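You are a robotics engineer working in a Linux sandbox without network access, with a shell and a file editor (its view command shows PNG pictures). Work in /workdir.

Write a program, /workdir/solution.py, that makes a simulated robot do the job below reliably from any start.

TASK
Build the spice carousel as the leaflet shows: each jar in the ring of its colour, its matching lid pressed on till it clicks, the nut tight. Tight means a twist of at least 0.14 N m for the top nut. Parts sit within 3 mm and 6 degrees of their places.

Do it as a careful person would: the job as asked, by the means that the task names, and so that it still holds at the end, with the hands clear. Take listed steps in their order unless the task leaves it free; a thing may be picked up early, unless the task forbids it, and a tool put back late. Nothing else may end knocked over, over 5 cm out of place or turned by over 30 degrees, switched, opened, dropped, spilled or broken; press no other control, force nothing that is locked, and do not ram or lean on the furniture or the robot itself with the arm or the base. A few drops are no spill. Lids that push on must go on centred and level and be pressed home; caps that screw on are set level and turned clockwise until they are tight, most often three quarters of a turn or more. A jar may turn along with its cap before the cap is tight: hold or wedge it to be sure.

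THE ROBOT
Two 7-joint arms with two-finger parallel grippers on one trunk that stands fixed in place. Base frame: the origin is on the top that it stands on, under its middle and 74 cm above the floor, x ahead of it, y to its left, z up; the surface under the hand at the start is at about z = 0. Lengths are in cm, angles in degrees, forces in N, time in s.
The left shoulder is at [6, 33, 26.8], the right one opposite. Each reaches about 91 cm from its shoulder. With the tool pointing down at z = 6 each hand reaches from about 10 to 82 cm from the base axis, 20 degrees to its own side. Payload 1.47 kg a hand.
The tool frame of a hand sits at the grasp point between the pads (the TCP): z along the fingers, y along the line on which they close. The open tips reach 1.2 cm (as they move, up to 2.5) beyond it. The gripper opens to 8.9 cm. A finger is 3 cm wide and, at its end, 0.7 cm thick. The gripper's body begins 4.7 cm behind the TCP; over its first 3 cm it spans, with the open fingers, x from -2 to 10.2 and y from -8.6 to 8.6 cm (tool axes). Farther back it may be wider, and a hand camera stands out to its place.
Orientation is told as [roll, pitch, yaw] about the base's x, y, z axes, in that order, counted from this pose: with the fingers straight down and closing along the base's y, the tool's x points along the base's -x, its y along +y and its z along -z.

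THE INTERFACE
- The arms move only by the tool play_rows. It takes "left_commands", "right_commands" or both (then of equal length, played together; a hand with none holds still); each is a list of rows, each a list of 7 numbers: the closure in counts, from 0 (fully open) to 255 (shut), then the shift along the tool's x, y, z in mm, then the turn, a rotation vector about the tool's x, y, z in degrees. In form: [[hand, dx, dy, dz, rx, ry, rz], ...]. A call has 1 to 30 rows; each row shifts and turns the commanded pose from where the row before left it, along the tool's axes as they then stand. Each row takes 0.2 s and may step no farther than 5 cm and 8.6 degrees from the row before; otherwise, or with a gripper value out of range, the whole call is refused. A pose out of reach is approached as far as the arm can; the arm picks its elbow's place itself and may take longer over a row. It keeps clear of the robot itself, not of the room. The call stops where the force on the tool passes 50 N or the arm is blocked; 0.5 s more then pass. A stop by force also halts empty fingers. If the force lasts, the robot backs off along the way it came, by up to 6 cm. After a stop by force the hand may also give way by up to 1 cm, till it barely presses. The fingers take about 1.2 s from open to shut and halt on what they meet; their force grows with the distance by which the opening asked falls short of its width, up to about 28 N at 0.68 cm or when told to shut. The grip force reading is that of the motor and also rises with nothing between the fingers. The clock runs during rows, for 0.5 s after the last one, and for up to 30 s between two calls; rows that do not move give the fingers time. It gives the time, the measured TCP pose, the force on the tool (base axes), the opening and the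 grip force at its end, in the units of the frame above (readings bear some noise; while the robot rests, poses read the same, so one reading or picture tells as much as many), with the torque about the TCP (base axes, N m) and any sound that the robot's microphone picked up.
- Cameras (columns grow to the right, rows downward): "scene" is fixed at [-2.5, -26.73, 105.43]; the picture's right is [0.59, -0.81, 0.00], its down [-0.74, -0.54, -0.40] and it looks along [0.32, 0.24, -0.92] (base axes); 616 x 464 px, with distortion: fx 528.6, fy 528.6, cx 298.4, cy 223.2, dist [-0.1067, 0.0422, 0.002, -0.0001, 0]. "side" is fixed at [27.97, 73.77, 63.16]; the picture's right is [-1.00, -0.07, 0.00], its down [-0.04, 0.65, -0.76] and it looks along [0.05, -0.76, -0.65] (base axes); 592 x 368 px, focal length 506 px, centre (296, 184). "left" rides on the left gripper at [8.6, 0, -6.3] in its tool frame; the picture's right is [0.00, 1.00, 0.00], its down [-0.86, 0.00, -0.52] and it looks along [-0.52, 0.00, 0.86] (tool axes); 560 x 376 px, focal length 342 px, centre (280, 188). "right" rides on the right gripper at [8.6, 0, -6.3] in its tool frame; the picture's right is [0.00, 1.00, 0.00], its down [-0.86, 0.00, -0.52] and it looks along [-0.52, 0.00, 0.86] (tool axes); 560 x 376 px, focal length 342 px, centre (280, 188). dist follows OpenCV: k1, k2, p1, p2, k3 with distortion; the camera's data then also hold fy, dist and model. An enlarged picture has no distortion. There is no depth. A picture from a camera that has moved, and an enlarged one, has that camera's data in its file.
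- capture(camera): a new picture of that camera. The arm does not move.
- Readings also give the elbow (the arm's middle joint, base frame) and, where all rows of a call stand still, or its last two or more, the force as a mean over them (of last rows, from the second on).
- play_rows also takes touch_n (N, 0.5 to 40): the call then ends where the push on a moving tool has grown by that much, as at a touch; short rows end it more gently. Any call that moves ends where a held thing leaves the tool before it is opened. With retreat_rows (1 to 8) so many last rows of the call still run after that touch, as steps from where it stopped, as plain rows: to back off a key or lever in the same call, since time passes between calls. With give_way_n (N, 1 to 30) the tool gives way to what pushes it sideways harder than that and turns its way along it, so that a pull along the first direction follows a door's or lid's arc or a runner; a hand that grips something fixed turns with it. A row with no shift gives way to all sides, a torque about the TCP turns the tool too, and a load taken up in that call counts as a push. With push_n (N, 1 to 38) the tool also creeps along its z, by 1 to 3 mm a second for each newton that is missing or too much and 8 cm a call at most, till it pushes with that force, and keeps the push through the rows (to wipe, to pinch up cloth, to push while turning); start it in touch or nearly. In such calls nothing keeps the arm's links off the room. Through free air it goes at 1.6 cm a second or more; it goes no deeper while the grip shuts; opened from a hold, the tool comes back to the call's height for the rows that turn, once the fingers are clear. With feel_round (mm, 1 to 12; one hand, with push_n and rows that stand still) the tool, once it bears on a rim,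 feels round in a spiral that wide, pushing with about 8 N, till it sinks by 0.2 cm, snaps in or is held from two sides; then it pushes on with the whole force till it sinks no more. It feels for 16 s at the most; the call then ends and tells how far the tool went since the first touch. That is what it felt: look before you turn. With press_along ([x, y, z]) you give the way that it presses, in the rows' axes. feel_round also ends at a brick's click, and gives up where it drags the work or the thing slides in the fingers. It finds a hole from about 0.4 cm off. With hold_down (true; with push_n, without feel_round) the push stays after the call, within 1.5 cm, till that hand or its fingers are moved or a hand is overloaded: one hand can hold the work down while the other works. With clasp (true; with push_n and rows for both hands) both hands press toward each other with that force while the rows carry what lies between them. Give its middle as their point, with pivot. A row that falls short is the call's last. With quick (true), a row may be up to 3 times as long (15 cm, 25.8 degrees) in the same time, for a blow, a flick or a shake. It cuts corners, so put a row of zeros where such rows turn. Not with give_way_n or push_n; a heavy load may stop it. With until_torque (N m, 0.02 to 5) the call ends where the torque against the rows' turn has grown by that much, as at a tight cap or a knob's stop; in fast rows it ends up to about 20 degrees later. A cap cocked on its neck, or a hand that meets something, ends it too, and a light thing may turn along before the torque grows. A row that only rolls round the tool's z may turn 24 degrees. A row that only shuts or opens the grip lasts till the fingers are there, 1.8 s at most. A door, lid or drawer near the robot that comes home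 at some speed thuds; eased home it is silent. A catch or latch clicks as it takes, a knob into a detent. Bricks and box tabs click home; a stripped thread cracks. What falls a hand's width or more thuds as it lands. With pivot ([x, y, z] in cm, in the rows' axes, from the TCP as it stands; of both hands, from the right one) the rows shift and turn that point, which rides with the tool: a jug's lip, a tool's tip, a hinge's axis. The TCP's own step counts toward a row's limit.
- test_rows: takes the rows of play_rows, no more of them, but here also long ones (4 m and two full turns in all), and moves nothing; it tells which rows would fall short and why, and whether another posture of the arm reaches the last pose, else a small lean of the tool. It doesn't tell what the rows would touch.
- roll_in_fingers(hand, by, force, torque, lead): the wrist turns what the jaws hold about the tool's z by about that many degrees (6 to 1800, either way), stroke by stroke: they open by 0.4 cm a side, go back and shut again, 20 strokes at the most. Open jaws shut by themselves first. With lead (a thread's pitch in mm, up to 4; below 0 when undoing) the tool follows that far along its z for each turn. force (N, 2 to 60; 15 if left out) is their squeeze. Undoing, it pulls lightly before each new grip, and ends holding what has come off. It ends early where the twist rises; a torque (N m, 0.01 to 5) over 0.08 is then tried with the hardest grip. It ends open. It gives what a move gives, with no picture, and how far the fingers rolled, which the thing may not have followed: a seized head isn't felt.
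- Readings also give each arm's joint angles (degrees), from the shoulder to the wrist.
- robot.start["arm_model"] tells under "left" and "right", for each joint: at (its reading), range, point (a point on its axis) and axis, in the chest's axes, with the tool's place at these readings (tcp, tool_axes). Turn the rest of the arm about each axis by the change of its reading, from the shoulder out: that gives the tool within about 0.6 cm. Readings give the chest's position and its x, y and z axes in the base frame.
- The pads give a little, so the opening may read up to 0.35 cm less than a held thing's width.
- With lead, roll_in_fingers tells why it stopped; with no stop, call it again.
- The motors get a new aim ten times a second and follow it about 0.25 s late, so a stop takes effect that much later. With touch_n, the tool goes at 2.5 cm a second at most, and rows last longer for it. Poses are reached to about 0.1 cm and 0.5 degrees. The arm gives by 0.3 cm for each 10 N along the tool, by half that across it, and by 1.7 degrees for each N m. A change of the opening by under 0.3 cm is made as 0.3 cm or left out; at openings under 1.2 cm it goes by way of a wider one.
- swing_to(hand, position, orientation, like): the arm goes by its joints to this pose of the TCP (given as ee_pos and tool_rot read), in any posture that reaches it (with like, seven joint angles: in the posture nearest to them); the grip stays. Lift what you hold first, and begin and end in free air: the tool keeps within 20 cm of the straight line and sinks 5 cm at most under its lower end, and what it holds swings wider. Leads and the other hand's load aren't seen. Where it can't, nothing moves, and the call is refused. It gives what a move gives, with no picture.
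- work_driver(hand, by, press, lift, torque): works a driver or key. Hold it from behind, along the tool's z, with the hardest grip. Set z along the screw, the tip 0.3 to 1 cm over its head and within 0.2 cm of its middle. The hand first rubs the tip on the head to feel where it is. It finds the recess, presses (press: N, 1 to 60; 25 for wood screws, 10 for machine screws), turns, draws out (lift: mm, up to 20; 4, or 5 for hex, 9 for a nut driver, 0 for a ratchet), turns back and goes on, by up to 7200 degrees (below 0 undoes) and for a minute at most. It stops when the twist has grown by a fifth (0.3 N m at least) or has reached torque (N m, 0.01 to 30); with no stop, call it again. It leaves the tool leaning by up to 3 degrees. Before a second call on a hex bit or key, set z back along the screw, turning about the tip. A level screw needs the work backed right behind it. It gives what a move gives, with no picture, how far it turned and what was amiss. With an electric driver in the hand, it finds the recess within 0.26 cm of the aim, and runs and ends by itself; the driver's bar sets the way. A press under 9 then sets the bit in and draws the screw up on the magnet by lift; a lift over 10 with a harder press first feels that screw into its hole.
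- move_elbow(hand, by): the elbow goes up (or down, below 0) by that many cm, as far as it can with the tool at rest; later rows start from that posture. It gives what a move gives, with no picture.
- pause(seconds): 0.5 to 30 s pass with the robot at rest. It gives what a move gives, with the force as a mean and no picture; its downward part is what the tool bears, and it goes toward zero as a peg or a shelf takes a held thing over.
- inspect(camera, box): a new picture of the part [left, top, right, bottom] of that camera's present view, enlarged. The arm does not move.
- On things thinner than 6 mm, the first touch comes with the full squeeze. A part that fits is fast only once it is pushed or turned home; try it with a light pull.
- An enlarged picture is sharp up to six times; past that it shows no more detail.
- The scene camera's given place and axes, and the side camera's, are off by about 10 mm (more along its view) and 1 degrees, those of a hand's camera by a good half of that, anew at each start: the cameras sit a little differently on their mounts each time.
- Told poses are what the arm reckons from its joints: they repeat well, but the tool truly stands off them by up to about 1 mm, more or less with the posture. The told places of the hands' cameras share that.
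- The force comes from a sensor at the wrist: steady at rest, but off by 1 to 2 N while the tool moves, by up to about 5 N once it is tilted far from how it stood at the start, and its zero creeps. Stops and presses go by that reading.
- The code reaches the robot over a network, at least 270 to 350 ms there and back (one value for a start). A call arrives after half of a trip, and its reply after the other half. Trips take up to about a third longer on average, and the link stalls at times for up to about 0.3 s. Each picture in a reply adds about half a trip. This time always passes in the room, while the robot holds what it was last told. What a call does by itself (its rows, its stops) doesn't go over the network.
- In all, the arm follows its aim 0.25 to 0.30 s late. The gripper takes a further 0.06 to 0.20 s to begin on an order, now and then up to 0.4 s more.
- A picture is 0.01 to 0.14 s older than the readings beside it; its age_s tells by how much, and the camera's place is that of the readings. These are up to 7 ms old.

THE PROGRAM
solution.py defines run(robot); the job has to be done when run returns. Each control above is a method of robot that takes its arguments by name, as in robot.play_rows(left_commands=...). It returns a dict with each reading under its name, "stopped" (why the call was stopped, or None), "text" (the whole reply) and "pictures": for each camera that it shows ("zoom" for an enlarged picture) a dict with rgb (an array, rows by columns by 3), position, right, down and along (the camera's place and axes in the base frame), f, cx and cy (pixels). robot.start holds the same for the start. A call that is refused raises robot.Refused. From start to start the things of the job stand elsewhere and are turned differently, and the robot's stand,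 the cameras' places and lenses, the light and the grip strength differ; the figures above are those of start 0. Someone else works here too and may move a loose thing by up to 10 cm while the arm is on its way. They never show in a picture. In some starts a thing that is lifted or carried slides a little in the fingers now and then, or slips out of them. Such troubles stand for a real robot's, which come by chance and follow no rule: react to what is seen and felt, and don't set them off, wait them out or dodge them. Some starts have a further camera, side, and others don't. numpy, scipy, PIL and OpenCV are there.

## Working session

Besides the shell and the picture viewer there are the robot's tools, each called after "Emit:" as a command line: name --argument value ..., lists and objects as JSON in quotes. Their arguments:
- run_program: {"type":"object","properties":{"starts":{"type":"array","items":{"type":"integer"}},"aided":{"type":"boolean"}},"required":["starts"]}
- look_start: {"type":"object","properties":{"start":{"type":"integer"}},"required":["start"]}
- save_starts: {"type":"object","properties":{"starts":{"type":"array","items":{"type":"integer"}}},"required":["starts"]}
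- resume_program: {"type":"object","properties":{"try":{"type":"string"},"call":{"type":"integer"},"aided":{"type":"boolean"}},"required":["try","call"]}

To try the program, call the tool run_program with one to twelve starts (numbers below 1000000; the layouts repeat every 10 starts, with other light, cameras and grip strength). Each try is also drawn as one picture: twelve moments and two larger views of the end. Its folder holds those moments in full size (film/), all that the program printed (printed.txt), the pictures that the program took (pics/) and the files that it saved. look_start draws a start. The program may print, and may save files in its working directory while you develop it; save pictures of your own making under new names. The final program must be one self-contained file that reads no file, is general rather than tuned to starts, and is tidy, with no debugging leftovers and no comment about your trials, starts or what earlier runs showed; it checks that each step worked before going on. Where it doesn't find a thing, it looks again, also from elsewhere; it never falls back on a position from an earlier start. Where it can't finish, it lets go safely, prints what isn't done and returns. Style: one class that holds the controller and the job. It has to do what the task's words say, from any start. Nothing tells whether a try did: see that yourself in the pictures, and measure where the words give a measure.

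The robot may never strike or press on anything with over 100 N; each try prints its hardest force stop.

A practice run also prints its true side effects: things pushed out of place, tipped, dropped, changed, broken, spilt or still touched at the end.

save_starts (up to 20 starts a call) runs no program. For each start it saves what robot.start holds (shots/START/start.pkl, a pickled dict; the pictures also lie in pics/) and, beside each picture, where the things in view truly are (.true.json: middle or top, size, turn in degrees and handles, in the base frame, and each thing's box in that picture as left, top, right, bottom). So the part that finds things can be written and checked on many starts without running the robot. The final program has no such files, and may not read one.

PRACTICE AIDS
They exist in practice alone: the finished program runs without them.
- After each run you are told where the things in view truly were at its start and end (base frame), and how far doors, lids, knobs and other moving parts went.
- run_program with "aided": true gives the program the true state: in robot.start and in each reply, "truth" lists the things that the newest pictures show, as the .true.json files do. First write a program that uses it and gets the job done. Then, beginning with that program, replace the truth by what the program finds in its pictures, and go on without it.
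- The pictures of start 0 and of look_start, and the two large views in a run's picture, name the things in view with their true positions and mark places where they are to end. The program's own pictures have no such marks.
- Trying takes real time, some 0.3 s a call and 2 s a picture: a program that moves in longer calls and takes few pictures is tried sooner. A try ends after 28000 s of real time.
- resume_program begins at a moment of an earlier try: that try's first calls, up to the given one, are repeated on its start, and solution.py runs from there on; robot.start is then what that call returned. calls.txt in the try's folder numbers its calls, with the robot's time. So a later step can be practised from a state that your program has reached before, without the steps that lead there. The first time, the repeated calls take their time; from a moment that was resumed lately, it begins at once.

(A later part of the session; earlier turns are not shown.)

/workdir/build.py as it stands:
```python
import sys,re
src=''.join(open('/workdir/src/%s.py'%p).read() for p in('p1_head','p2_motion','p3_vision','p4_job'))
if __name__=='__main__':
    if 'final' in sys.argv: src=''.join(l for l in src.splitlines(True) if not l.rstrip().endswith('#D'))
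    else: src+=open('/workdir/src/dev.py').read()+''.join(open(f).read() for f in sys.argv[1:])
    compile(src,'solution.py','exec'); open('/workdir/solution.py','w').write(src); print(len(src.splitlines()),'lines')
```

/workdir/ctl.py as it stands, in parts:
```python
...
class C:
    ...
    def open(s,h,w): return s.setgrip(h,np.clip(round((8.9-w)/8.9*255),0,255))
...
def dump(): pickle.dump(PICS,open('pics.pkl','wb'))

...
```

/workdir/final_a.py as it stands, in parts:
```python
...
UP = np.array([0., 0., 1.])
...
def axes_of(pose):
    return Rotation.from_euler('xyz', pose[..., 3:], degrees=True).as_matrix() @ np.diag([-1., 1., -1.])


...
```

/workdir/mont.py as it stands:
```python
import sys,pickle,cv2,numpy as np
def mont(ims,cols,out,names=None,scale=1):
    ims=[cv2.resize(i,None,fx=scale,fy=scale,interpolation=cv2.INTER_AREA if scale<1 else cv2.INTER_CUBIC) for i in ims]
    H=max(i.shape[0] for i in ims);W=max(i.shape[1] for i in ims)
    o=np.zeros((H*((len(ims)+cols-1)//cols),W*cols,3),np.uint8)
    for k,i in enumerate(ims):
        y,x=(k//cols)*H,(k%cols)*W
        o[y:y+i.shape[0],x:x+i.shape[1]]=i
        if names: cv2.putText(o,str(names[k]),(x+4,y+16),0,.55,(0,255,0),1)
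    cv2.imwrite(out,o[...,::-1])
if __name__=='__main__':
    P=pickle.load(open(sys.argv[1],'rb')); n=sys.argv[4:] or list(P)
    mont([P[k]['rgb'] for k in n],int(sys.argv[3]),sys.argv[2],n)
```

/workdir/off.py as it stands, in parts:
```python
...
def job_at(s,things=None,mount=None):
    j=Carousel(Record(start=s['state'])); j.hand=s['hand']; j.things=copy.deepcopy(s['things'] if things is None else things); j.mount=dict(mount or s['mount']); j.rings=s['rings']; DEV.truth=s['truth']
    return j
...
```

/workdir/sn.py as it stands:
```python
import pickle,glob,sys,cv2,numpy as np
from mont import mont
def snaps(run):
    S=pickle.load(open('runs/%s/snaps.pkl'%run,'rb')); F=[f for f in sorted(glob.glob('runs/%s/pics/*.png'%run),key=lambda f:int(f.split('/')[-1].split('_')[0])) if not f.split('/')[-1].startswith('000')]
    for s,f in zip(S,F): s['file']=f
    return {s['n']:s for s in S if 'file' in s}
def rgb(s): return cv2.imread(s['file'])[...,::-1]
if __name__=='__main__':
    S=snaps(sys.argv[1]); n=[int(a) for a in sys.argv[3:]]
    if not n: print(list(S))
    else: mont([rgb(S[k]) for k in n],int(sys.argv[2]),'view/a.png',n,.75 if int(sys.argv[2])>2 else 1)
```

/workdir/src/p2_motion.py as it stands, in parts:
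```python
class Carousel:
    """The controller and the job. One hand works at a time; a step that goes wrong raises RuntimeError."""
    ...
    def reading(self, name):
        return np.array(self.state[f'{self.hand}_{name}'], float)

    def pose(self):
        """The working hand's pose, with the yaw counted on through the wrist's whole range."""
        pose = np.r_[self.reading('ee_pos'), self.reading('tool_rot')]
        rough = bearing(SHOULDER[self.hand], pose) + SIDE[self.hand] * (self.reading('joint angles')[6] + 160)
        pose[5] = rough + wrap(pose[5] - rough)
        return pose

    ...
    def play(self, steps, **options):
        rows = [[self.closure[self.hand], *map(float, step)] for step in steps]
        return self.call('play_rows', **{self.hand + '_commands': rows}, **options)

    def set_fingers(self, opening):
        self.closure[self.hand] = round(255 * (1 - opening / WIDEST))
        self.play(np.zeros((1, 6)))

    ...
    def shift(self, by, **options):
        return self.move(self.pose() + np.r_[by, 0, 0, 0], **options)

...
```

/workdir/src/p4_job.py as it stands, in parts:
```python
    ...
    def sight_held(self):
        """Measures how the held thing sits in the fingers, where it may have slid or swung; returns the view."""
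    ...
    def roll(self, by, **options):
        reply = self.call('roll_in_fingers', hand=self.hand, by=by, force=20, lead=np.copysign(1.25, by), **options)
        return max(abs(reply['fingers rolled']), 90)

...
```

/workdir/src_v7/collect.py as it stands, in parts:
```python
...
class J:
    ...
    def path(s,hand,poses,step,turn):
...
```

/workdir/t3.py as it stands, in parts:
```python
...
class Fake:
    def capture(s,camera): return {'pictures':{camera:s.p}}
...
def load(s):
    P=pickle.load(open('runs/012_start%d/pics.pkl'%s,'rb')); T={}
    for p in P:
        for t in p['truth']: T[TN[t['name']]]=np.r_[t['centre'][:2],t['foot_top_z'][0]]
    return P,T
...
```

```bash
cd /workdir && cat > t_nut.py <<'E'
import glob,os,sys,json
exec(open('off.py').read())
def note(*a,**k): pass
cases=[]
for r in sorted(glob.glob('runs/02[2458]_*')):
    b=os.path.basename(r)
    if not os.path.exists(r+'/snaps.pkl'): continue
    S=[s for s in snaps(b).values() if 'nut' in s['things'] and s['things']['nut'].state=='held']
    if len(S)>=2: cases.append((b,S[:2]))
# the two failed tries, with the calibration of their replays
for b,fail,ks in(('028_start9092','027_start9092',('156','158')),('028_start11094','027_start11094',('163','166'))):
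    S=copy.deepcopy(dict(cases)[b])
    for s,k in zip(S,ks):
        f=f'runs/{fail}/pics/{k}_right.png'; J=json.load(open(f[:-3]+'json')); s['file']=f; s['truth']={}
    cases.append((fail,S))
pickle.dump(cases,open('/tmp/nutcases.pkl','wb')); print(len(cases))
E
python3 t_nut.py; cat > t_nut2.py <<'E'
import glob,os,sys,json
exec(open('off.py').read())
def note(*a,**k): pass
from multiprocessing import Pool
cases=pickle.load(open('/tmp/nutcases.pkl','rb'))
old=Carousel.slack
def one(a):
    (b,S),sl,slide=a
    Carousel.slack=lambda self,t: np.array(sl) if t.state=='held' else old(self,t)
    j=job_at(S[0]); t=j.held=j.things['nut']; o0=t.offset.copy(); t.offset=t.offset-[0,0,slide]; out=[]
    for s in S:
        j.hand=s['hand']; j.state=s['state']; j.robot=Record(capture=lambda camera:{'pictures':{camera:dict(s['pic'],rgb=rgb(s))}})
        p=j.pose(); t.frame=axes_of(p); t.pos,t.rot=p[:3]+t.frame@t.offset,t.frame@t.attitude
        j.sight_held()
    mid=(t.offset+1.75*t.attitude[:,2])-(o0+[0,0,-1.75])
    return np.r_[t.offset-o0,np.degrees(t.attitude[:2,2]),t.match,t.swell]
if __name__=='__main__':
  with Pool(4) as P:
    for slide in(0,.7):
      for sl in([.1,.05,.3,.7,3.,2.,.02],[.1,.05,.3,.7,3.,2.,.06],[.1,.05,.3,.7,3.,2.,.15],[.04,.05,.3,.7,3.,2.,.06],[.02,.05,.3,.7,1.,2.,.06],[.02,.05,.3,.7,3.,2.,.1]):
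        R=np.array(P.map(one,[(c,sl,slide) for c in cases]))
        print(slide,sl,'mean',R.mean(0).round(2),'sd',R.std(0).round(2),'z',R[:,2].min().round(2),R[:,2].max().round(2),'m',R[:,5].min().round(2),'fails',R[-2:,:3].round(2).tolist())
E
nproc; time python3 t_nut2.py
```

```text
33
2
0 [0.1, 0.05, 0.3, 0.7, 3.0, 2.0, 0.02] mean [ 0.01  0.02 -0.03  0.59 -0.01  0.87  0.  ] sd [0.1  0.13 0.13 0.59 0.42 0.06 0.02] z -0.51 0.14 m 0.76 fails [[0.0, 0.01, -0.02], [-0.02, 0.17, -0.05]]
0 [0.1, 0.05, 0.3, 0.7, 3.0, 2.0, 0.06] mean [ 0.06  0.02 -0.08  0.7  -0.03  0.88  0.  ] sd [0.14 0.13 0.17 0.71 0.39 0.05 0.05] z -0.56 0.16 m 0.77 fails [[0.0, 0.01, -0.02], [0.01, 0.17, -0.09]]
0 [0.1, 0.05, 0.3, 0.7, 3.0, 2.0, 0.15] mean [ 0.07  0.02 -0.1   0.78  0.01  0.88  0.02] sd [0.15 0.13 0.18 0.76 0.35 0.05 0.08] z -0.55 0.08 m 0.77 fails [[-0.01, 0.01, -0.02], [0.01, 0.17, -0.09]]
0 [0.04, 0.05, 0.3, 0.7, 3.0, 2.0, 0.06] mean [ 0.06  0.02 -0.08  0.72 -0.    0.89  0.  ] sd [0.16 0.13 0.19 0.77 0.36 0.06 0.05] z -0.64 0.11 m 0.76 fails [[-0.0, 0.01, -0.02], [0.0, 0.17, -0.09]]
0 [0.02, 0.05, 0.3, 0.7, 1.0, 2.0, 0.06] mean [ 0.05  0.02 -0.06  0.62 -0.02  0.88  0.01] sd [0.14 0.13 0.18 0.54 0.36 0.05 0.06] z -0.67 0.12 m 0.77 fails [[0.0, 0.01, -0.02], [0.5, 0.18, -0.67]]
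0 [0.02, 0.05, 0.3, 0.7, 3.0, 2.0, 0.1] mean [ 0.11  0.02 -0.13  0.87  0.02  0.9   0.01] sd [0.2  0.13 0.24 0.91 0.36 0.05 0.06] z -0.7 0.12 m 0.76 fails [[-0.0, 0.01, -0.02], [0.5, 0.18, -0.7]]
0.7 [0.1, 0.05, 0.3, 0.7, 3.0, 2.0, 0.02] mean [ 0.11  0.02 -0.17  1.12  0.02  0.88 -0.  ] sd [0.14 0.13 0.2  0.84 0.42 0.05 0.01] z -0.57 0.15 m 0.77 fails [[0.39, -0.01, -0.57], [-0.01, 0.17, -0.07]]
0.7 [0.1, 0.05, 0.3, 0.7, 3.0, 2.0, 0.06] mean [ 0.21  0.02 -0.27  1.36  0.05  0.9  -0.02] sd [0.2  0.13 0.25 0.91 0.37 0.05 0.05] z -0.68 0.09 m 0.76 fails [[0.43, -0.0, -0.55], [0.42, 0.18, -0.61]]
0.7 [0.1, 0.05, 0.3, 0.7, 3.0, 2.0, 0.15] mean [ 0.25  0.02 -0.3   1.49  0.03  0.91 -0.03] sd [0.24 0.13 0.29 1.06 0.36 0.05 0.07] z -1.06 0.08 m 0.77 fails [[0.42, -0.0, -0.53], [0.44, 0.18, -0.63]]
0.7 [0.04, 0.05, 0.3, 0.7, 3.0, 2.0, 0.06] mean [ 0.24  0.02 -0.3   1.48  0.07  0.89 -0.03] sd [0.24 0.13 0.3  1.06 0.35 0.06 0.06] z -0.73 0.09 m 0.76 fails [[0.5, -0.01, -0.64], [0.48, 0.18, -0.68]]
0.7 [0.02, 0.05, 0.3, 0.7, 1.0, 2.0, 0.06] mean [ 0.15  0.02 -0.19  1.1   0.03  0.89  0.02] sd [0.26 0.13 0.31 1.06 0.32 0.06 0.07] z -0.69 0.59 m 0.76 fails [[0.0, 0.01, -0.03], [0.49, 0.18, -0.69]]
0.7 [0.02, 0.05, 0.3, 0.7, 3.0, 2.0, 0.1] mean [ 0.21  0.02 -0.27  1.34  0.04  0.9  -0.03] sd [0.25 0.13 0.3  1.05 0.32 0.06 0.07] z -0.75 0.09 m 0.77 fails [[0.5, -0.01, -0.63], [0.5, 0.18, -0.7]]
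real	0m59.858s
user	1m51.611s
sys	0m0.337s
```

```bash
cd /workdir && python3 - <<'E'
s=open('t_nut2.py').read()
s=s.replace("exec(open('off.py').read())","""import build
build.src=build.src.replace('for x in (0, .5, -.5) for z in (0, -.35, .35, -.7,','for x in (0,) for z in (0, -.35, .35, -.7,')
exec(open('off.py').read())""")
s=s.replace("for slide in(0,.7)","for slide in(0,.25,.7,1.3)")
s=s[:s.index("      for sl in(")]+"      for sl in([.1,.05,.3,.7,3.,2.,.02],[.02,.05,.3,.7,3.,2.,.02],[.02,.05,.3,.7,1.,2.,.02],[.02,.05,.3,.7,1.,2.,.06]):\n"+s[s.index("        R=np.array"):]
open('t_nut3.py','w').write(s)
E
time python3 t_nut3.py
```

```text
0 [0.1, 0.05, 0.3, 0.7, 3.0, 2.0, 0.02] mean [-0.01  0.02 -0.    0.48 -0.01  0.86  0.01] sd [0.04 0.13 0.07 0.37 0.42 0.05 0.02] z -0.13 0.14 m 0.76 fails [[0.0, 0.01, -0.02], [-0.02, 0.17, -0.05]]
0 [0.02, 0.05, 0.3, 0.7, 3.0, 2.0, 0.02] mean [-0.    0.02 -0.02  0.55 -0.02  0.87  0.01] sd [0.   0.13 0.06 0.36 0.41 0.05 0.02] z -0.13 0.12 m 0.75 fails [[0.0, 0.01, -0.02], [0.0, 0.16, -0.11]]
0 [0.02, 0.05, 0.3, 0.7, 1.0, 2.0, 0.02] mean [-0.    0.02 -0.01  0.51 -0.03  0.86  0.01] sd [0.   0.13 0.06 0.32 0.37 0.05 0.01] z -0.13 0.12 m 0.77 fails [[0.0, 0.01, -0.02], [-0.0, 0.17, -0.09]]
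0 [0.02, 0.05, 0.3, 0.7, 1.0, 2.0, 0.06] mean [-0.    0.02 -0.01  0.49 -0.02  0.86  0.07] sd [0.   0.13 0.06 0.31 0.4  0.05 0.07] z -0.12 0.12 m 0.77 fails [[0.0, 0.01, -0.02], [0.0, 0.17, -0.08]]
0.25 [0.1, 0.05, 0.3, 0.7, 3.0, 2.0, 0.02] mean [ 0.01  0.02 -0.03  0.59 -0.02  0.86  0.01] sd [0.03 0.12 0.07 0.37 0.42 0.05 0.02] z -0.16 0.12 m 0.76 fails [[0.02, 0.01, -0.05], [0.05, 0.17, -0.16]]
0.25 [0.02, 0.05, 0.3, 0.7, 3.0, 2.0, 0.02] mean [ 0.    0.02 -0.02  0.55 -0.03  0.87  0.01] sd [0.   0.13 0.06 0.35 0.39 0.05 0.02] z -0.14 0.12 m 0.76 fails [[0.0, 0.01, -0.02], [0.0, 0.17, -0.09]]
0.25 [0.02, 0.05, 0.3, 0.7, 1.0, 2.0, 0.02] mean [-0.    0.02 -0.02  0.53 -0.05  0.87  0.01] sd [0.   0.13 0.06 0.32 0.38 0.05 0.02] z -0.13 0.11 m 0.77 fails [[0.0, 0.01, -0.03], [0.0, 0.17, -0.1]]
0.25 [0.02, 0.05, 0.3, 0.7, 1.0, 2.0, 0.06] mean [ 0.    0.02 -0.01  0.51 -0.03  0.87  0.06] sd [0.   0.13 0.06 0.3  0.35 0.06 0.08] z -0.12 0.12 m 0.75 fails [[0.0, 0.01, -0.03], [0.0, 0.17, -0.09]]
0.7 [0.1, 0.05, 0.3, 0.7, 3.0, 2.0, 0.02] mean [-0.    0.02 -0.02  0.53 -0.01  0.86  0.01] sd [0.04 0.12 0.08 0.37 0.41 0.05 0.02] z -0.16 0.15 m 0.77 fails [[0.03, 0.01, -0.06], [-0.01, 0.17, -0.07]]
0.7 [0.02, 0.05, 0.3, 0.7, 3.0, 2.0, 0.02] mean [ 0.    0.02 -0.02  0.55 -0.02  0.87  0.01] sd [0.   0.13 0.06 0.36 0.4  0.05 0.02] z -0.13 0.12 m 0.77 fails [[0.0, 0.01, -0.02], [0.01, 0.17, -0.1]]
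0.7 [0.02, 0.05, 0.3, 0.7, 1.0, 2.0, 0.02] mean [-0.    0.02 -0.02  0.52 -0.03  0.87  0.01] sd [0.   0.13 0.06 0.31 0.38 0.05 0.02] z -0.14 0.11 m 0.76 fails [[0.0, 0.01, -0.03], [-0.0, 0.17, -0.08]]
0.7 [0.02, 0.05, 0.3, 0.7, 1.0, 2.0, 0.06] mean [ 0.    0.02 -0.01  0.49 -0.02  0.87  0.06] sd [0.   0.13 0.06 0.3  0.37 0.05 0.08] z -0.12 0.12 m 0.76 fails [[0.0, 0.01, -0.03], [0.0, 0.17, -0.09]]
1.3 [0.1, 0.05, 0.3, 0.7, 3.0, 2.0, 0.02] mean [-0.    0.02 -0.01  0.53 -0.02  0.87  0.01] sd [0.04 0.12 0.08 0.37 0.42 0.05 0.02] z -0.19 0.16 m 0.75 fails [[-0.01, 0.01, -0.0], [0.04, 0.17, -0.16]]
1.3 [0.02, 0.05, 0.3, 0.7, 3.0, 2.0, 0.02] mean [-0.    0.02 -0.02  0.53 -0.03  0.86  0.01] sd [0.   0.13 0.06 0.35 0.4  0.05 0.02] z -0.14 0.12 m 0.76 fails [[0.0, 0.01, -0.02], [0.01, 0.17, -0.1]]
1.3 [0.02, 0.05, 0.3, 0.7, 1.0, 2.0, 0.02] mean [-0.    0.02 -0.02  0.53 -0.05  0.87  0.01] sd [0.   0.13 0.06 0.32 0.38 0.05 0.01] z -0.13 0.11 m 0.77 fails [[-0.0, 0.01, -0.02], [0.0, 0.17, -0.09]]
1.3 [0.02, 0.05, 0.3, 0.7, 1.0, 2.0, 0.06] mean [ 0.    0.02 -0.01  0.5  -0.    0.87  0.06] sd [0.   0.13 0.06 0.3  0.39 0.05 0.08] z -0.13 0.12 m 0.76 fails [[0.0, 0.01, -0.03], [0.01, 0.17, -0.09]]
real	0m34.417s
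user	1m5.524s
sys	0m0.292s
```

```bash
cd /workdir && python3 - <<'E'
import glob,re,numpy as np
pat=re.compile(r'held (.+?) m ([\d.]+) off \[(.*?)\] d \[(.*?)\] lean \[(.*?)\] op ([\d.]+) err \[(.*?)\]')
nom={'nut':3.3,'jar':6.9,'lid':2.55,'sleeve':8.2}
tot={}
for f in sorted(glob.glob('runs/01[6-9]_*/log.txt')+glob.glob('runs/02[0-5]_*/log.txt')):
    tilt=None
    for l in open(f):
        m=re.search(r'PICK (.+?) (left|right) (.+?) (None|[\d.]+) (-?\d+) ',l)
        if m: tilt=int(m.group(5)); grip=m.group(3)
        m=pat.search(l)
        if not m or tilt!=0: continue
        k=m.group(1).split()[-1]
        if k not in nom or grip!=k: continue
        off=np.array(m.group(3).split(),float); d=np.array(m.group(4).split(),float); e=np.array(eval(m.group(7)),float)
        tot[k]=tot.get(k,0)+1
        if abs(d[0])>.25 or abs(d[2])>.45: print(f.split('/')[1][1:],l.split()[0],m.group(1),'m',m.group(2),'off',off,'d',d,'lean',m.group(5),'err',e, l.split('tilt')[-1].strip() if 'tilt' in l else '')
print(tot)
E
```

```text
23_start45 111 red jar m 0.97 off [-0.    0.08  8.89] d [-0.05  0.11  1.98] lean -0.4, -0.0 err [-0.11  0.07 -0.02] 0
24_start59 179 orange jar m 0.99 off [ 0.08 -0.05  7.55] d [-0.02  0.03  0.62] lean -0.1, 0.0 err [ 0.01 -0.06 -0.12] 0
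25_start66 380 orange lid m 0.80 off [ 0.08 -0.04  1.95] d [ 0.04 -0.04 -0.55] lean -0.1, 0.7 err [ 0.1   0.04 -0.01] 0
25_start69 252 green jar m 0.96 off [0.1  0.   7.55] d [ 0.09 -0.02  0.58] lean -0.4, -0.1 err [ 0.11 -0.02 -0.07] 0
25_start71 356 white jar m 0.96 off [ 0.02 -0.    7.62] d [ 0.1  -0.02  0.7 ] lean 0.2, 0.4 err [-0.01 -0.03  0.  ] 0
{'jar': 388, 'lid': 142, 'sleeve': 11, 'nut': 52}
```

```bash
cd /workdir && cat > src/exp.py <<'E'

def show(j,tag):
    t=[l[:110] for l in j.state['text'].split('\n') if not l.startswith(('left_','right_','chest','time_s','stops so far','hardest press')) and 'joints allow' not in l]
    line=(tag,j.pose().round(2).tolist(),'F',j.reading('ft_force').tolist(),'op',float(j.reading('opening')),t)
    r=j.robot.capture(camera='right'); T=r.get('truth') or []
    print(*line,[(t['name'][:3],t['centre'],t.get('tilt')) for t in (T['things'] if isinstance(T,dict) else T) if t['name'] in('top nut','bamboo sleeve')])
def run(robot):
    j=Carousel(robot); j.closure['right']=255; show(j,'start')
    pull=lambda: show(j,'pull %s'%j.shift(1.5*UP,step=.15,touch_n=3))
    down=lambda: show(j,'down %s'%j.shift(-2.2*UP,step=.15,touch_n=4))
    pull(); down()
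    j.play([[0,0,0,0,0,20]],push_n=5); show(j,'cw20'); pull(); down()
    j.roll(360,torque=.2); show(j,'cw360'); j.set_fingers(0.); pull(); down()
    j.roll(-720); show(j,'undo'); j.set_fingers(0.); pull(); down()
    j.roll(-720); show(j,'undo free'); j.set_fingers(0.); pull(); down()
    j.roll(360,torque=.2); j.set_fingers(0.); j.shift(1.5*UP,step=.8); show(j,'lifted'); down()
E
python3 build.py src/exp.py
```

```text
1532 lines
```

Emit:
resume_program --try "027_start9092" --call 135 --aided true

```text
start 9092: the program ran to its end; ended at 420 s after 38 calls; force stops 0; side effects: sc nut is still touched; picture: runs/032_start9092/film.png
truly, at the start (base frame, cm): carousel foot middle [36.2, -11.8, 8.4], turned 98.0 degrees; thrust washer middle [18.3, -32.5, 0.9], turned -96.0 degrees; spice turntable middle [32.9, -42.3, 2.4], turned -96.0 degrees; bamboo sleeve middle [17.0, -40.6, 4.6], turned -96.0 degrees; cayenne jar middle [36.4, 7.1, 4.4], turned -90.0 degrees; mace jar middle [28.8, 14.7, 4.4], turned -90.0 degrees; turmeric jar middle [42.8, 0.3, 4.0], turned 64.0 degrees; thyme jar middle [12.8, 9.2, 4.0], turned 36.0 degrees; poppy jar middle [28.8, 7.1, 4.4], turned -90.0 degrees; sumac jar middle [44.0, 14.7, 4.4], turned -90.0 degrees; nigella jar middle [21.4, 10.6, 4.4], turned -19.0 degrees; sesame jar middle [37.1, 13.6, 4.4], turned 125.0 degrees; top nut middle [16.2, -48.0, 2.2], turned -96.0 degrees; red jar lid middle [28.8, 22.3, 1.2], turned -90.0 degrees; orange jar lid middle [44.0, 29.9, 1.2], turned -90.0 degrees; yellow jar lid middle [35.3, 22.9, 1.2], turned -157.0 degrees
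truly, at the end (base frame, cm): spice turntable middle [35.9, -12.2, 4.8], turned -29.0 degrees; bamboo sleeve middle [35.9, -12.2, 11.1], turned -15.0 degrees; cayenne jar middle [36.4, 7.1, 4.4], turned -90.0 degrees; mace jar middle [28.8, 14.7, 4.4], turned -90.0 degrees; turmeric jar middle [42.8, 0.3, 4.0], turned 64.0 degrees; thyme jar middle [12.8, 9.2, 4.0], turned 36.0 degrees; poppy jar middle [28.8, 7.1, 4.4], turned -90.0 degrees; sumac jar middle [44.0, 14.7, 4.4], turned -90.0 degrees; nigella jar middle [21.4, 10.6, 4.4], turned -19.0 degrees; sesame jar middle [37.1, 13.6, 4.4], turned 125.0 degrees; top nut middle [35.9, -12.2, 17.8], turned 133.0 degrees; red jar lid middle [28.8, 22.3, 1.2], turned -90.0 degrees; orange jar lid middle [44.0, 29.9, 1.2], turned -90.0 degrees; yellow jar lid middle [35.3, 22.9, 1.2], turned -157.0 degrees; green jar lid middle [21.2, 29.9, 1.2], turned -90.0 degrees; blue jar lid middle [44.0, 22.3, 1.2], turned -90.0 degrees
anded pose now l'] [('bam', [36.1, -11.8, 11.0], 0), ('top', [36.2, -11.8, 17.8], 0)]
cw360 [36.22, -11.84, 19.38, -0.3, 1.5, -215.7] F [-0.3, 0.2, -0.4] op 5.2 ['fingers rolled: 360.0', 'strokes: 4'] [('bam', [36.1, -11.8, 11.0], 0), ('top', [36.2, -11.8, 17.7], 0)]
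pull False [36.22, -11.83, 19.38, -0.3, 1.5, -215.6] F [-0.1, 0.1, -0.3] op 3.52 ['stopped in row 3 (right hand): the force on the tool changed by as much as was asked; the commanded pose now l'] [('bam', [36.1, -11.8, 11.0], 0), ('top', [36.2, -11.8, 17.7], 0)]
down False [36.22, -11.83, 19.38, -0.3, 1.5, -215.6] F [-0.2, 0.1, -0.2] op 3.52 ['stopped in row 3 (right hand): the force on the tool changed by as much as was asked; the commanded pose now l'] [('bam', [36.1, -11.8, 11.0], 0), ('top', [36.2, -11.8, 17.7], 0)]
undo [36.17, -11.82, 20.0, -0.8, -0.7, 54.9] F [0.1, 0.4, -0.9] op 3.52 ['fingers rolled: -450.0', 'strokes: 3', 'stopped: it has come off its thread and is still held'] [('bam', [36.1, -11.8, 11.0], 0), ('top', [36.2, -11.8, 18.4], 2)]
pull True [36.08, -11.82, 21.64, -0.8, -0.7, 55.0] F [-0.3, 0.5, -1.0] op 3.52 [] [('bam', [36.1, -11.8, 11.0], 0), ('top', [36.1, -11.8, 20.0], 2)]
down False [36.22, -11.86, 19.51, -0.4, -0.7, 55.0] F [-0.2, 0.8, 0.0] op 3.52 ['stopped in row 15 (right hand): the force on the tool changed by as much as was asked; the commanded pose now '] [('bam', [36.1, -11.8, 11.0], 0), ('top', [36.2, -11.8, 17.9], 0)]
undo free [35.83, -12.2, 20.16, -0.9, -0.9, 55.0] F [-0.6, 0.2, -0.7] op 3.52 ['fingers rolled: -181.0', 'strokes: 3', 'stopped: it has come off its thread and is still held'] [('bam', [35.9, -12.1, 11.0], 0), ('top', [35.9, -12.1, 18.5], 1)]
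pull True [35.87, -12.25, 21.7, -0.9, -0.9, 55.0] F [-0.4, 0.3, -0.5] op 3.52 [] [('bam', [35.9, -12.1, 11.0], 0), ('top', [35.9, -12.1, 20.1], 1)]
down False [35.87, -12.22, 19.49, -0.6, -0.8, 55.0] F [0.4, -0.4, 0.4] op 3.52 ['stopped in row 15 (right hand): the force on the tool changed by as much as was asked; the commanded pose now '] [('bam', [35.9, -12.1, 11.0], 0), ('top', [35.9, -12.1, 17.9], 0)]
lifted [35.75, -12.28, 20.1, 1.4, 0.8, -124.9] F [-0.6, 0.5, -19.6] op 3.52 [] [('bam', [35.8, -12.2, 12.3], 0), ('top', [35.7, -12.2, 19.0], 0)]
down False [35.9, -12.18, 19.46, 1.5, 1.1, -124.9] F [0.6, 0.2, -16.0] op 3.52 ['stopped in row 11 (right hand): the force on the tool changed by as much as was asked; the commanded pose now '] [('bam', [35.9, -12.2, 11.1], 0), ('top', [35.9, -12.2, 17.8], 0)]
```

```bash
cd /workdir && cp final_a.py solution.py
```

```text
(no output)
```

```bash
cd /workdir && head -7 runs/032_start9092/printed.txt | cut -c1-290; python3 - <<'E'
import glob,cv2,json,os
from mont import mont
fs=sorted(glob.glob('runs/032_start9092/pics/*_right.png'))[-10:]
mont([cv2.imread(f)[...,::-1] for f in fs],5,'/tmp/p.png',[os.path.basename(f)[:3] for f in fs],.5)
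E
```

```text
start [36.34, -11.87, 19.49, 0.2, 1.4, -195.2] F [-0.2, 0.4, 0.5] op 3.52 ['the right tool went since the first touch: [0.46, -0.14, -0.58]', 'stopped in row 3 (right hand): it sank and bears again, or is held from two sides; the commanded pose is now t'] [('bam', [36.1, -11.8, 11.0], 0), 
pull False [36.34, -11.87, 19.49, 0.2, 1.4, -195.2] F [0.0, 0.0, -0.7] op 3.52 ['stopped in row 3 (right hand): the force on the tool changed by as much as was asked; the commanded pose now l'] [('bam', [36.1, -11.8, 11.0], 0), ('top', [36.2, -11.8, 17.9], 0)]
down False [36.34, -11.87, 19.49, 0.2, 1.4, -195.2] F [-0.3, 0.0, 0.1] op 3.52 ['stopped in row 3 (right hand): the force on the tool changed by as much as was asked; the commanded pose now l'] [('bam', [36.1, -11.8, 11.0], 0), ('top', [36.2, -11.8, 17.9], 0)]
cw20 [36.32, -11.91, 19.48, 0.1, 1.6, -215.2] F [-0.6, -0.1, 4.0] op 3.52 [] [('bam', [36.1, -11.8, 11.0], 0), ('top', [36.2, -11.8, 17.8], 0)]
pull False [36.32, -11.91, 19.48, 0.1, 1.6, -215.4] F [0.0, 0.8, -0.2] op 3.52 ['stopped in row 4 (right hand): the force on the tool changed by as much as was asked; the commanded pose now l'] [('bam', [36.1, -11.8, 11.0], 0), ('top', [36.2, -11.8, 17.8], 0)]
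down False [36.32, -11.91, 19.48, 0.1, 1.6, -215.4] F [-0.3, 0.6, -0.1] op 3.52 ['stopped in row 2 (right hand): the force on the tool changed by as much as was asked; the commanded pose now l'] [('bam', [36.1, -11.8, 11.0], 0), ('top', [36.2, -11.8, 17.8], 0)]
cw360 [36.22, -11.84, 19.38, -0.3, 1.5, -215.7] F [-0.3, 0.2, -0.4] op 5.2 ['fingers rolled: 360.0', 'strokes: 4'] [('bam', [36.1, -11.8, 11.0], 0), ('top', [36.2, -11.8, 17.7], 0)]
```

View /tmp/p.png

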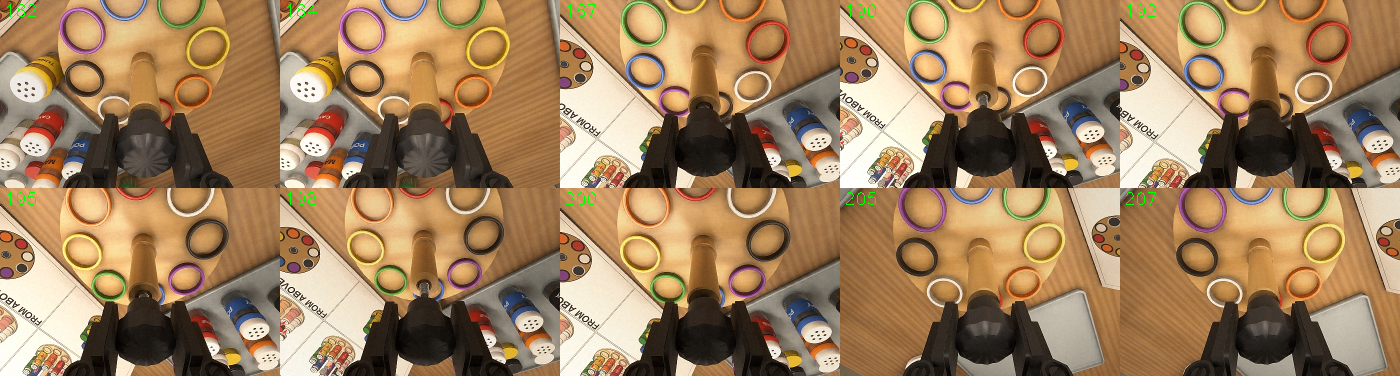

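```bash
cd /workdir && python3 - <<'E'
import glob,cv2,json,os,numpy as np
from mont import mont
def near(run,xy,zmax=22,r=11):
    fs=sorted(glob.glob(f'runs/{run}/pics/*.png'),key=lambda f:int(os.path.basename(f).split('_')[0]))
    out=[]
    for f in fs:
        if os.path.basename(f).startswith('000'): continue
        p=json.load(open(f[:-3]+'json'))['position']
        if np.hypot(p[0]-xy[0],p[1]-xy[1])<r and p[2]<zmax: out.append((f,p))
    return out
ims=[];n=[]
for run,xy in(('026_start82',(16.2,-48)),('027_start6089',(25.2,-50.6)),('027_start10093',(23.4,-30.8))):
    L=near(run,xy,21.5,16); print(run,[(os.path.basename(f)[:3],np.round(p).tolist()) for f,p in L])
    for f,p in L[-4:] if run!='027_start10093' else L[:4]:
        ims.append(cv2.imread(f)[...,::-1]);n.append(run[4:]+' '+os.path.basename(f)[:3]+str(np.round(p,1).tolist()))
mont(ims,4,'/tmp/p.png',n,.7)
E
```

```text
026_start82 [('182', [27.0, -47.0, 16.0]), ('208', [24.0, -51.0, 19.0]), ('242', [24.0, -58.0, 19.0])]
027_start6089 [('124', [33.0, -39.0, 19.0]), ('150', [34.0, -50.0, 19.0]), ('184', [38.0, -55.0, 19.0])]
027_start10093 [('064', [37.0, -31.0, 16.0]), ('101', [33.0, -19.0, 13.0]), ('186', [32.0, -39.0, 19.0])]
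```

View /tmp/p.png

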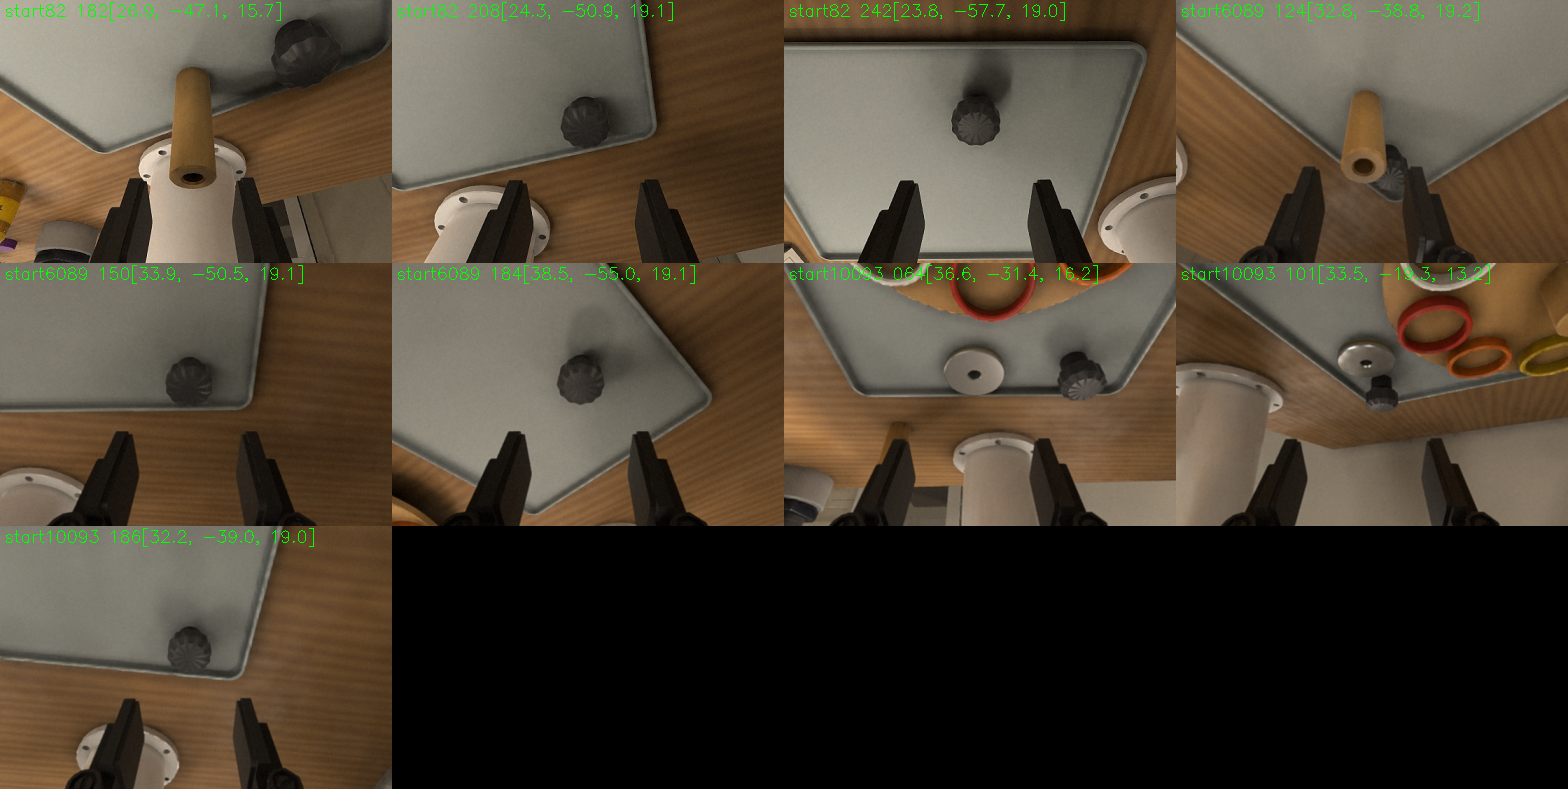

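```bash
cd /workdir && grep -n "#D" src/p4_job.py | cut -c1-140; grep -h "left the tool" runs/01[6-9]_*/moves.txt runs/02[0-5]_*/moves.txt | cut -c1-110; sed -n '/def install/,/def in_the_way/p' src/p4_job.py; cat src/drop.py
```

```text
23:        note('survey', self)  #D
57:                note('found', self, self.things[name])  #D
73:        note('sight', self, thing, match, known, [round(float(f.score), 2) for f in finds])  #D
94:                log('  review lost', thing.name)  #D
134:        note('carousel', self, base, match, before['pos'])  #D
160:        before = thing.offset, thing.attitude  #D
172:        note('held', self, thing, thing.match, before)  #D
200:        log('PICK', thing.name, self.hand, stance.grip, stance.at, stance.tilt, round(stance.yaw), 'rise', stance.rise, 'cost %.1f' % st
273:        log('  spot', stance.pos, round(tilt), round(stance.yaw), 'cost %.1f' % stance.cost)  #D
326:            note('jar', self, jar, match, known)  #D
347:            log('BRING', thing.name, tilt, round(yaw), planned.round(2))  #D
369:            log('  lower', touched, thing.pos.round(2), (self.reading('ft_force') - hanging * UP).round(1))  #D
381:                log('  feel', thing.pos.round(2))  #D
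398:        log('  nut', turned, self.pose().round(2))  #D
414:            log('  press', 28, self.clicked, lid.pos.round(2), self.reading('ft_force'))  #D
427:                    log('  press', force, self.clicked, self.pose()[:3].round(2), self.reading('ft_force'))  #D
430:                log('  press', 45, self.clicked, self.pose()[:3].round(2), self.reading('ft_force'))  #D
499:                log('TROUBLE2', trouble)  #D
534:                log('TROUBLE', trouble)  #D
  42   86.7 play_rows right 8 {} [22.33, -22.64, 14.53] [0.0, -33.9, -147.0] F [0.4, 0.1, 0.2] T [-0.01, 0.04,
  41   88.3 play_rows right 8 {} [9.03, -52.41, 15.19] [-0.1, -33.5, 99.4] F [-2.3, -0.1, -1.8] T [0.16, -0.25
  41   88.8 play_rows right 20 {} [24.75, -33.27, 5.56] [-0.2, 0.1, 179.2] F [0.1, 0.4, -0.4] T [-0.06, 0.01, 
 186  510.5 play_rows left 16 {} [33.67, 14.12, 22.39] [-0.3, 0.1, 51.8] F [0.1, -0.1, -0.3] T [0.02, 0.01, 0.
 305  720.8 play_rows left 19 {} [36.18, 9.58, 19.12] [0.0, 0.0, 127.5] F [-0.2, 0.2, 0.4] T [0.0, 0.0, 0.01] 
 227  579.2 play_rows left 30 {} [29.15, 6.45, 22.58] [0.0, 0.3, 152.4] F [-0.5, -0.6, 0.0] T [0.09, -0.05, 0.
 247  607.8 play_rows left 30 {} [48.39, 10.8, 22.44] [0.0, 0.1, -142.9] F [0.7, 0.1, -0.3] T [-0.01, 0.1, 0.0
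  44   92.1 play_rows right 15 {} [25.67, -33.03, 18.74] [0.1, -33.9, -141.3] F [-0.5, -0.1, 0.2] T [0.01, -0.
 253  620.0 play_rows left 16 {} [48.92, 7.02, 19.72] [-0.3, -0.1, 83.9] F [-0.1, -0.1, -0.3] T [0.03, -0.01, 
 292  680.7 play_rows left 20 {} [25.87, 22.28, 21.7] [0.0, 0.2, 131.5] F [-0.3, 0.0, -0.2] T [-0.01, -0.03, 0
 355  860.7 play_rows right 23 {} [34.48, -37.88, 18.83] [-0.3, 56.9, 112.9] F [-0.3, -0.7, 0.3] T [0.07, -0.0
 142  273.6 play_rows right 21 {} [28.91, -38.4, 10.32] [0.2, 0.3, -123.7] F [0.0, -0.1, 0.0] T [0.0, 0.0, 0.0
 463 1037.4 play_rows right 14 {} [26.61, -11.61, 22.59] [-0.3, 0.4, -11.5] F [-0.2, -0.2, 0.0] T [0.02, -0.03
 995 1909.7 play_rows left 22 {} [35.15, -0.9, 23.12] [0.1, -0.2, 69.7] F [0.4, 1.0, -0.2] T [-0.15, 0.07, -0.
1383 2716.5 play_rows right 20 {'touch_n': 5} [15.79, -8.66, 19.63] [0.1, -0.5, -137.0] F [-0.5, 0.4, -0.7] T 
 342  648.2 play_rows right 1 {} [17.16, -38.81, 2.87] [0.0, -32.8, 178.6] F [-0.9, 0.4, 2.5] T [-0.04, -0.09,
 257  657.9 play_rows left 19 {} [25.97, 22.31, 19.66] [0.0, 0.1, 132.0] F [-0.6, 0.5, -0.1] T [-0.07, -0.1, 0
 242  634.9 play_rows right 17 {} [16.23, -9.87, 18.95] [0.1, -0.1, 6.4] F [-0.2, -0.2, 1.1] T [0.02, -0.03, -
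 105  205.1 play_rows right 17 {} [27.12, -45.32, 21.78] [0.3, 0.1, -130.2] F [-0.3, 0.2, 0.4] T [-0.03, -0.03
  72  146.3 play_rows right 14 {} [16.36, -9.88, 19.9] [-0.3, -34.0, -163.1] F [-0.4, -0.7, -0.5] T [0.07, -0.
    def install(self, thing):
        """Fetches a part and fits it; or else it clears the way for that, or stands the part where it can be taken better."""
        obstacle = self.in_the_way(thing)
        tilt = self.pick(obstacle or thing)
        if obstacle or not upright(thing) or not self.suits(thing.kind, self.hand, tilt):
            self.set_down()
            return
        try:
            self.bring(thing, tilt)
            self.lower(thing)
        except RuntimeError:
            if self.held or apart(thing.pos, self.target(thing, 0.)) > 1.5:
                raise
            # It has slipped out right over its place, so that is where it is looked for first.
            thing.pos, thing.rot = self.target(thing, SEATS[thing.kind].rest), np.eye(3)
            self.things[thing.name] = thing
            if thing.kind in ('nut', 'jar', 'lid'):
                raise
        if thing.kind == 'nut':
            self.tighten(thing)
        elif thing.kind == 'lid':
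            self.press(thing)
        else:
            self.release(thing, 'fitted')
        self.things['foot'].state = 'fitted'
        self.move(backed(self.pose(), max(CRUISE, self.pose()[2] + 4)))
        self.check(thing)

    def in_the_way(self, thing):

class Drop(Carousel):
    cur=None; rng=None
    def next_part(self,tries):
        if self.rng is None: self.rng=np.random.default_rng(int(self.robot.start['pictures']['left']['rgb'].sum())); self.used=set()
        for n in ('washer','turntable','red jar'):
            if not self.fitted(n) and tries[n]>0: return n
        if self.cur and tries[self.cur]<13: log('TEST FAIL',self.cur); self.cur=None
        if not self.cur:
            if DEV.t>1150: return None
            kind=self.rng.choice(['jar','lid','sleeve'],p=[.45,.45,.1]); c=[t.name for t in self.movable() if t.kind==kind and t.name not in self.used and upright(t)] or [t.name for t in self.movable() if t.kind=='jar' and upright(t)]
            self.cur=str(self.rng.choice(c)); self.used.add(self.cur); self.dropped=False
        return self.cur
    def install(self,thing):
        if thing.name!=self.cur or self.dropped and not upright(thing): return super().install(thing)
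        self.pick(thing); lid=thing.kind=='lid'
        if self.dropped:
            self.set_down(); log('TEST OK',thing.name); self.cur=None; return
        self.dropped=True; self.shift((9 if lid else 7.5 if thing.kind=='jar' else 1)*UP)
        self.move(self.pose()+[0,0,self.rng.uniform(0,3)+8*lid,self.rng.uniform(-15,15),self.rng.uniform(15,30)+25*lid,0])
        self.held=None; self.set_fingers(7.); self.lose(thing); raise RuntimeError('TEST DROP of '+thing.name)
def run(robot):
    import builtins; real=builtins.print
    globals()['print']=lambda *a,**k: real(*a,**k) if k else None
    DEV.job=Drop(Spy(robot)); t0=time.time()
    try: DEV.job.run()
    except Exception: real(traceback.format_exc()[-900:])
    pickle.dump(DEV.snaps,open('snaps.pkl','wb')); log('END real %.0f'%(time.time()-t0))
```

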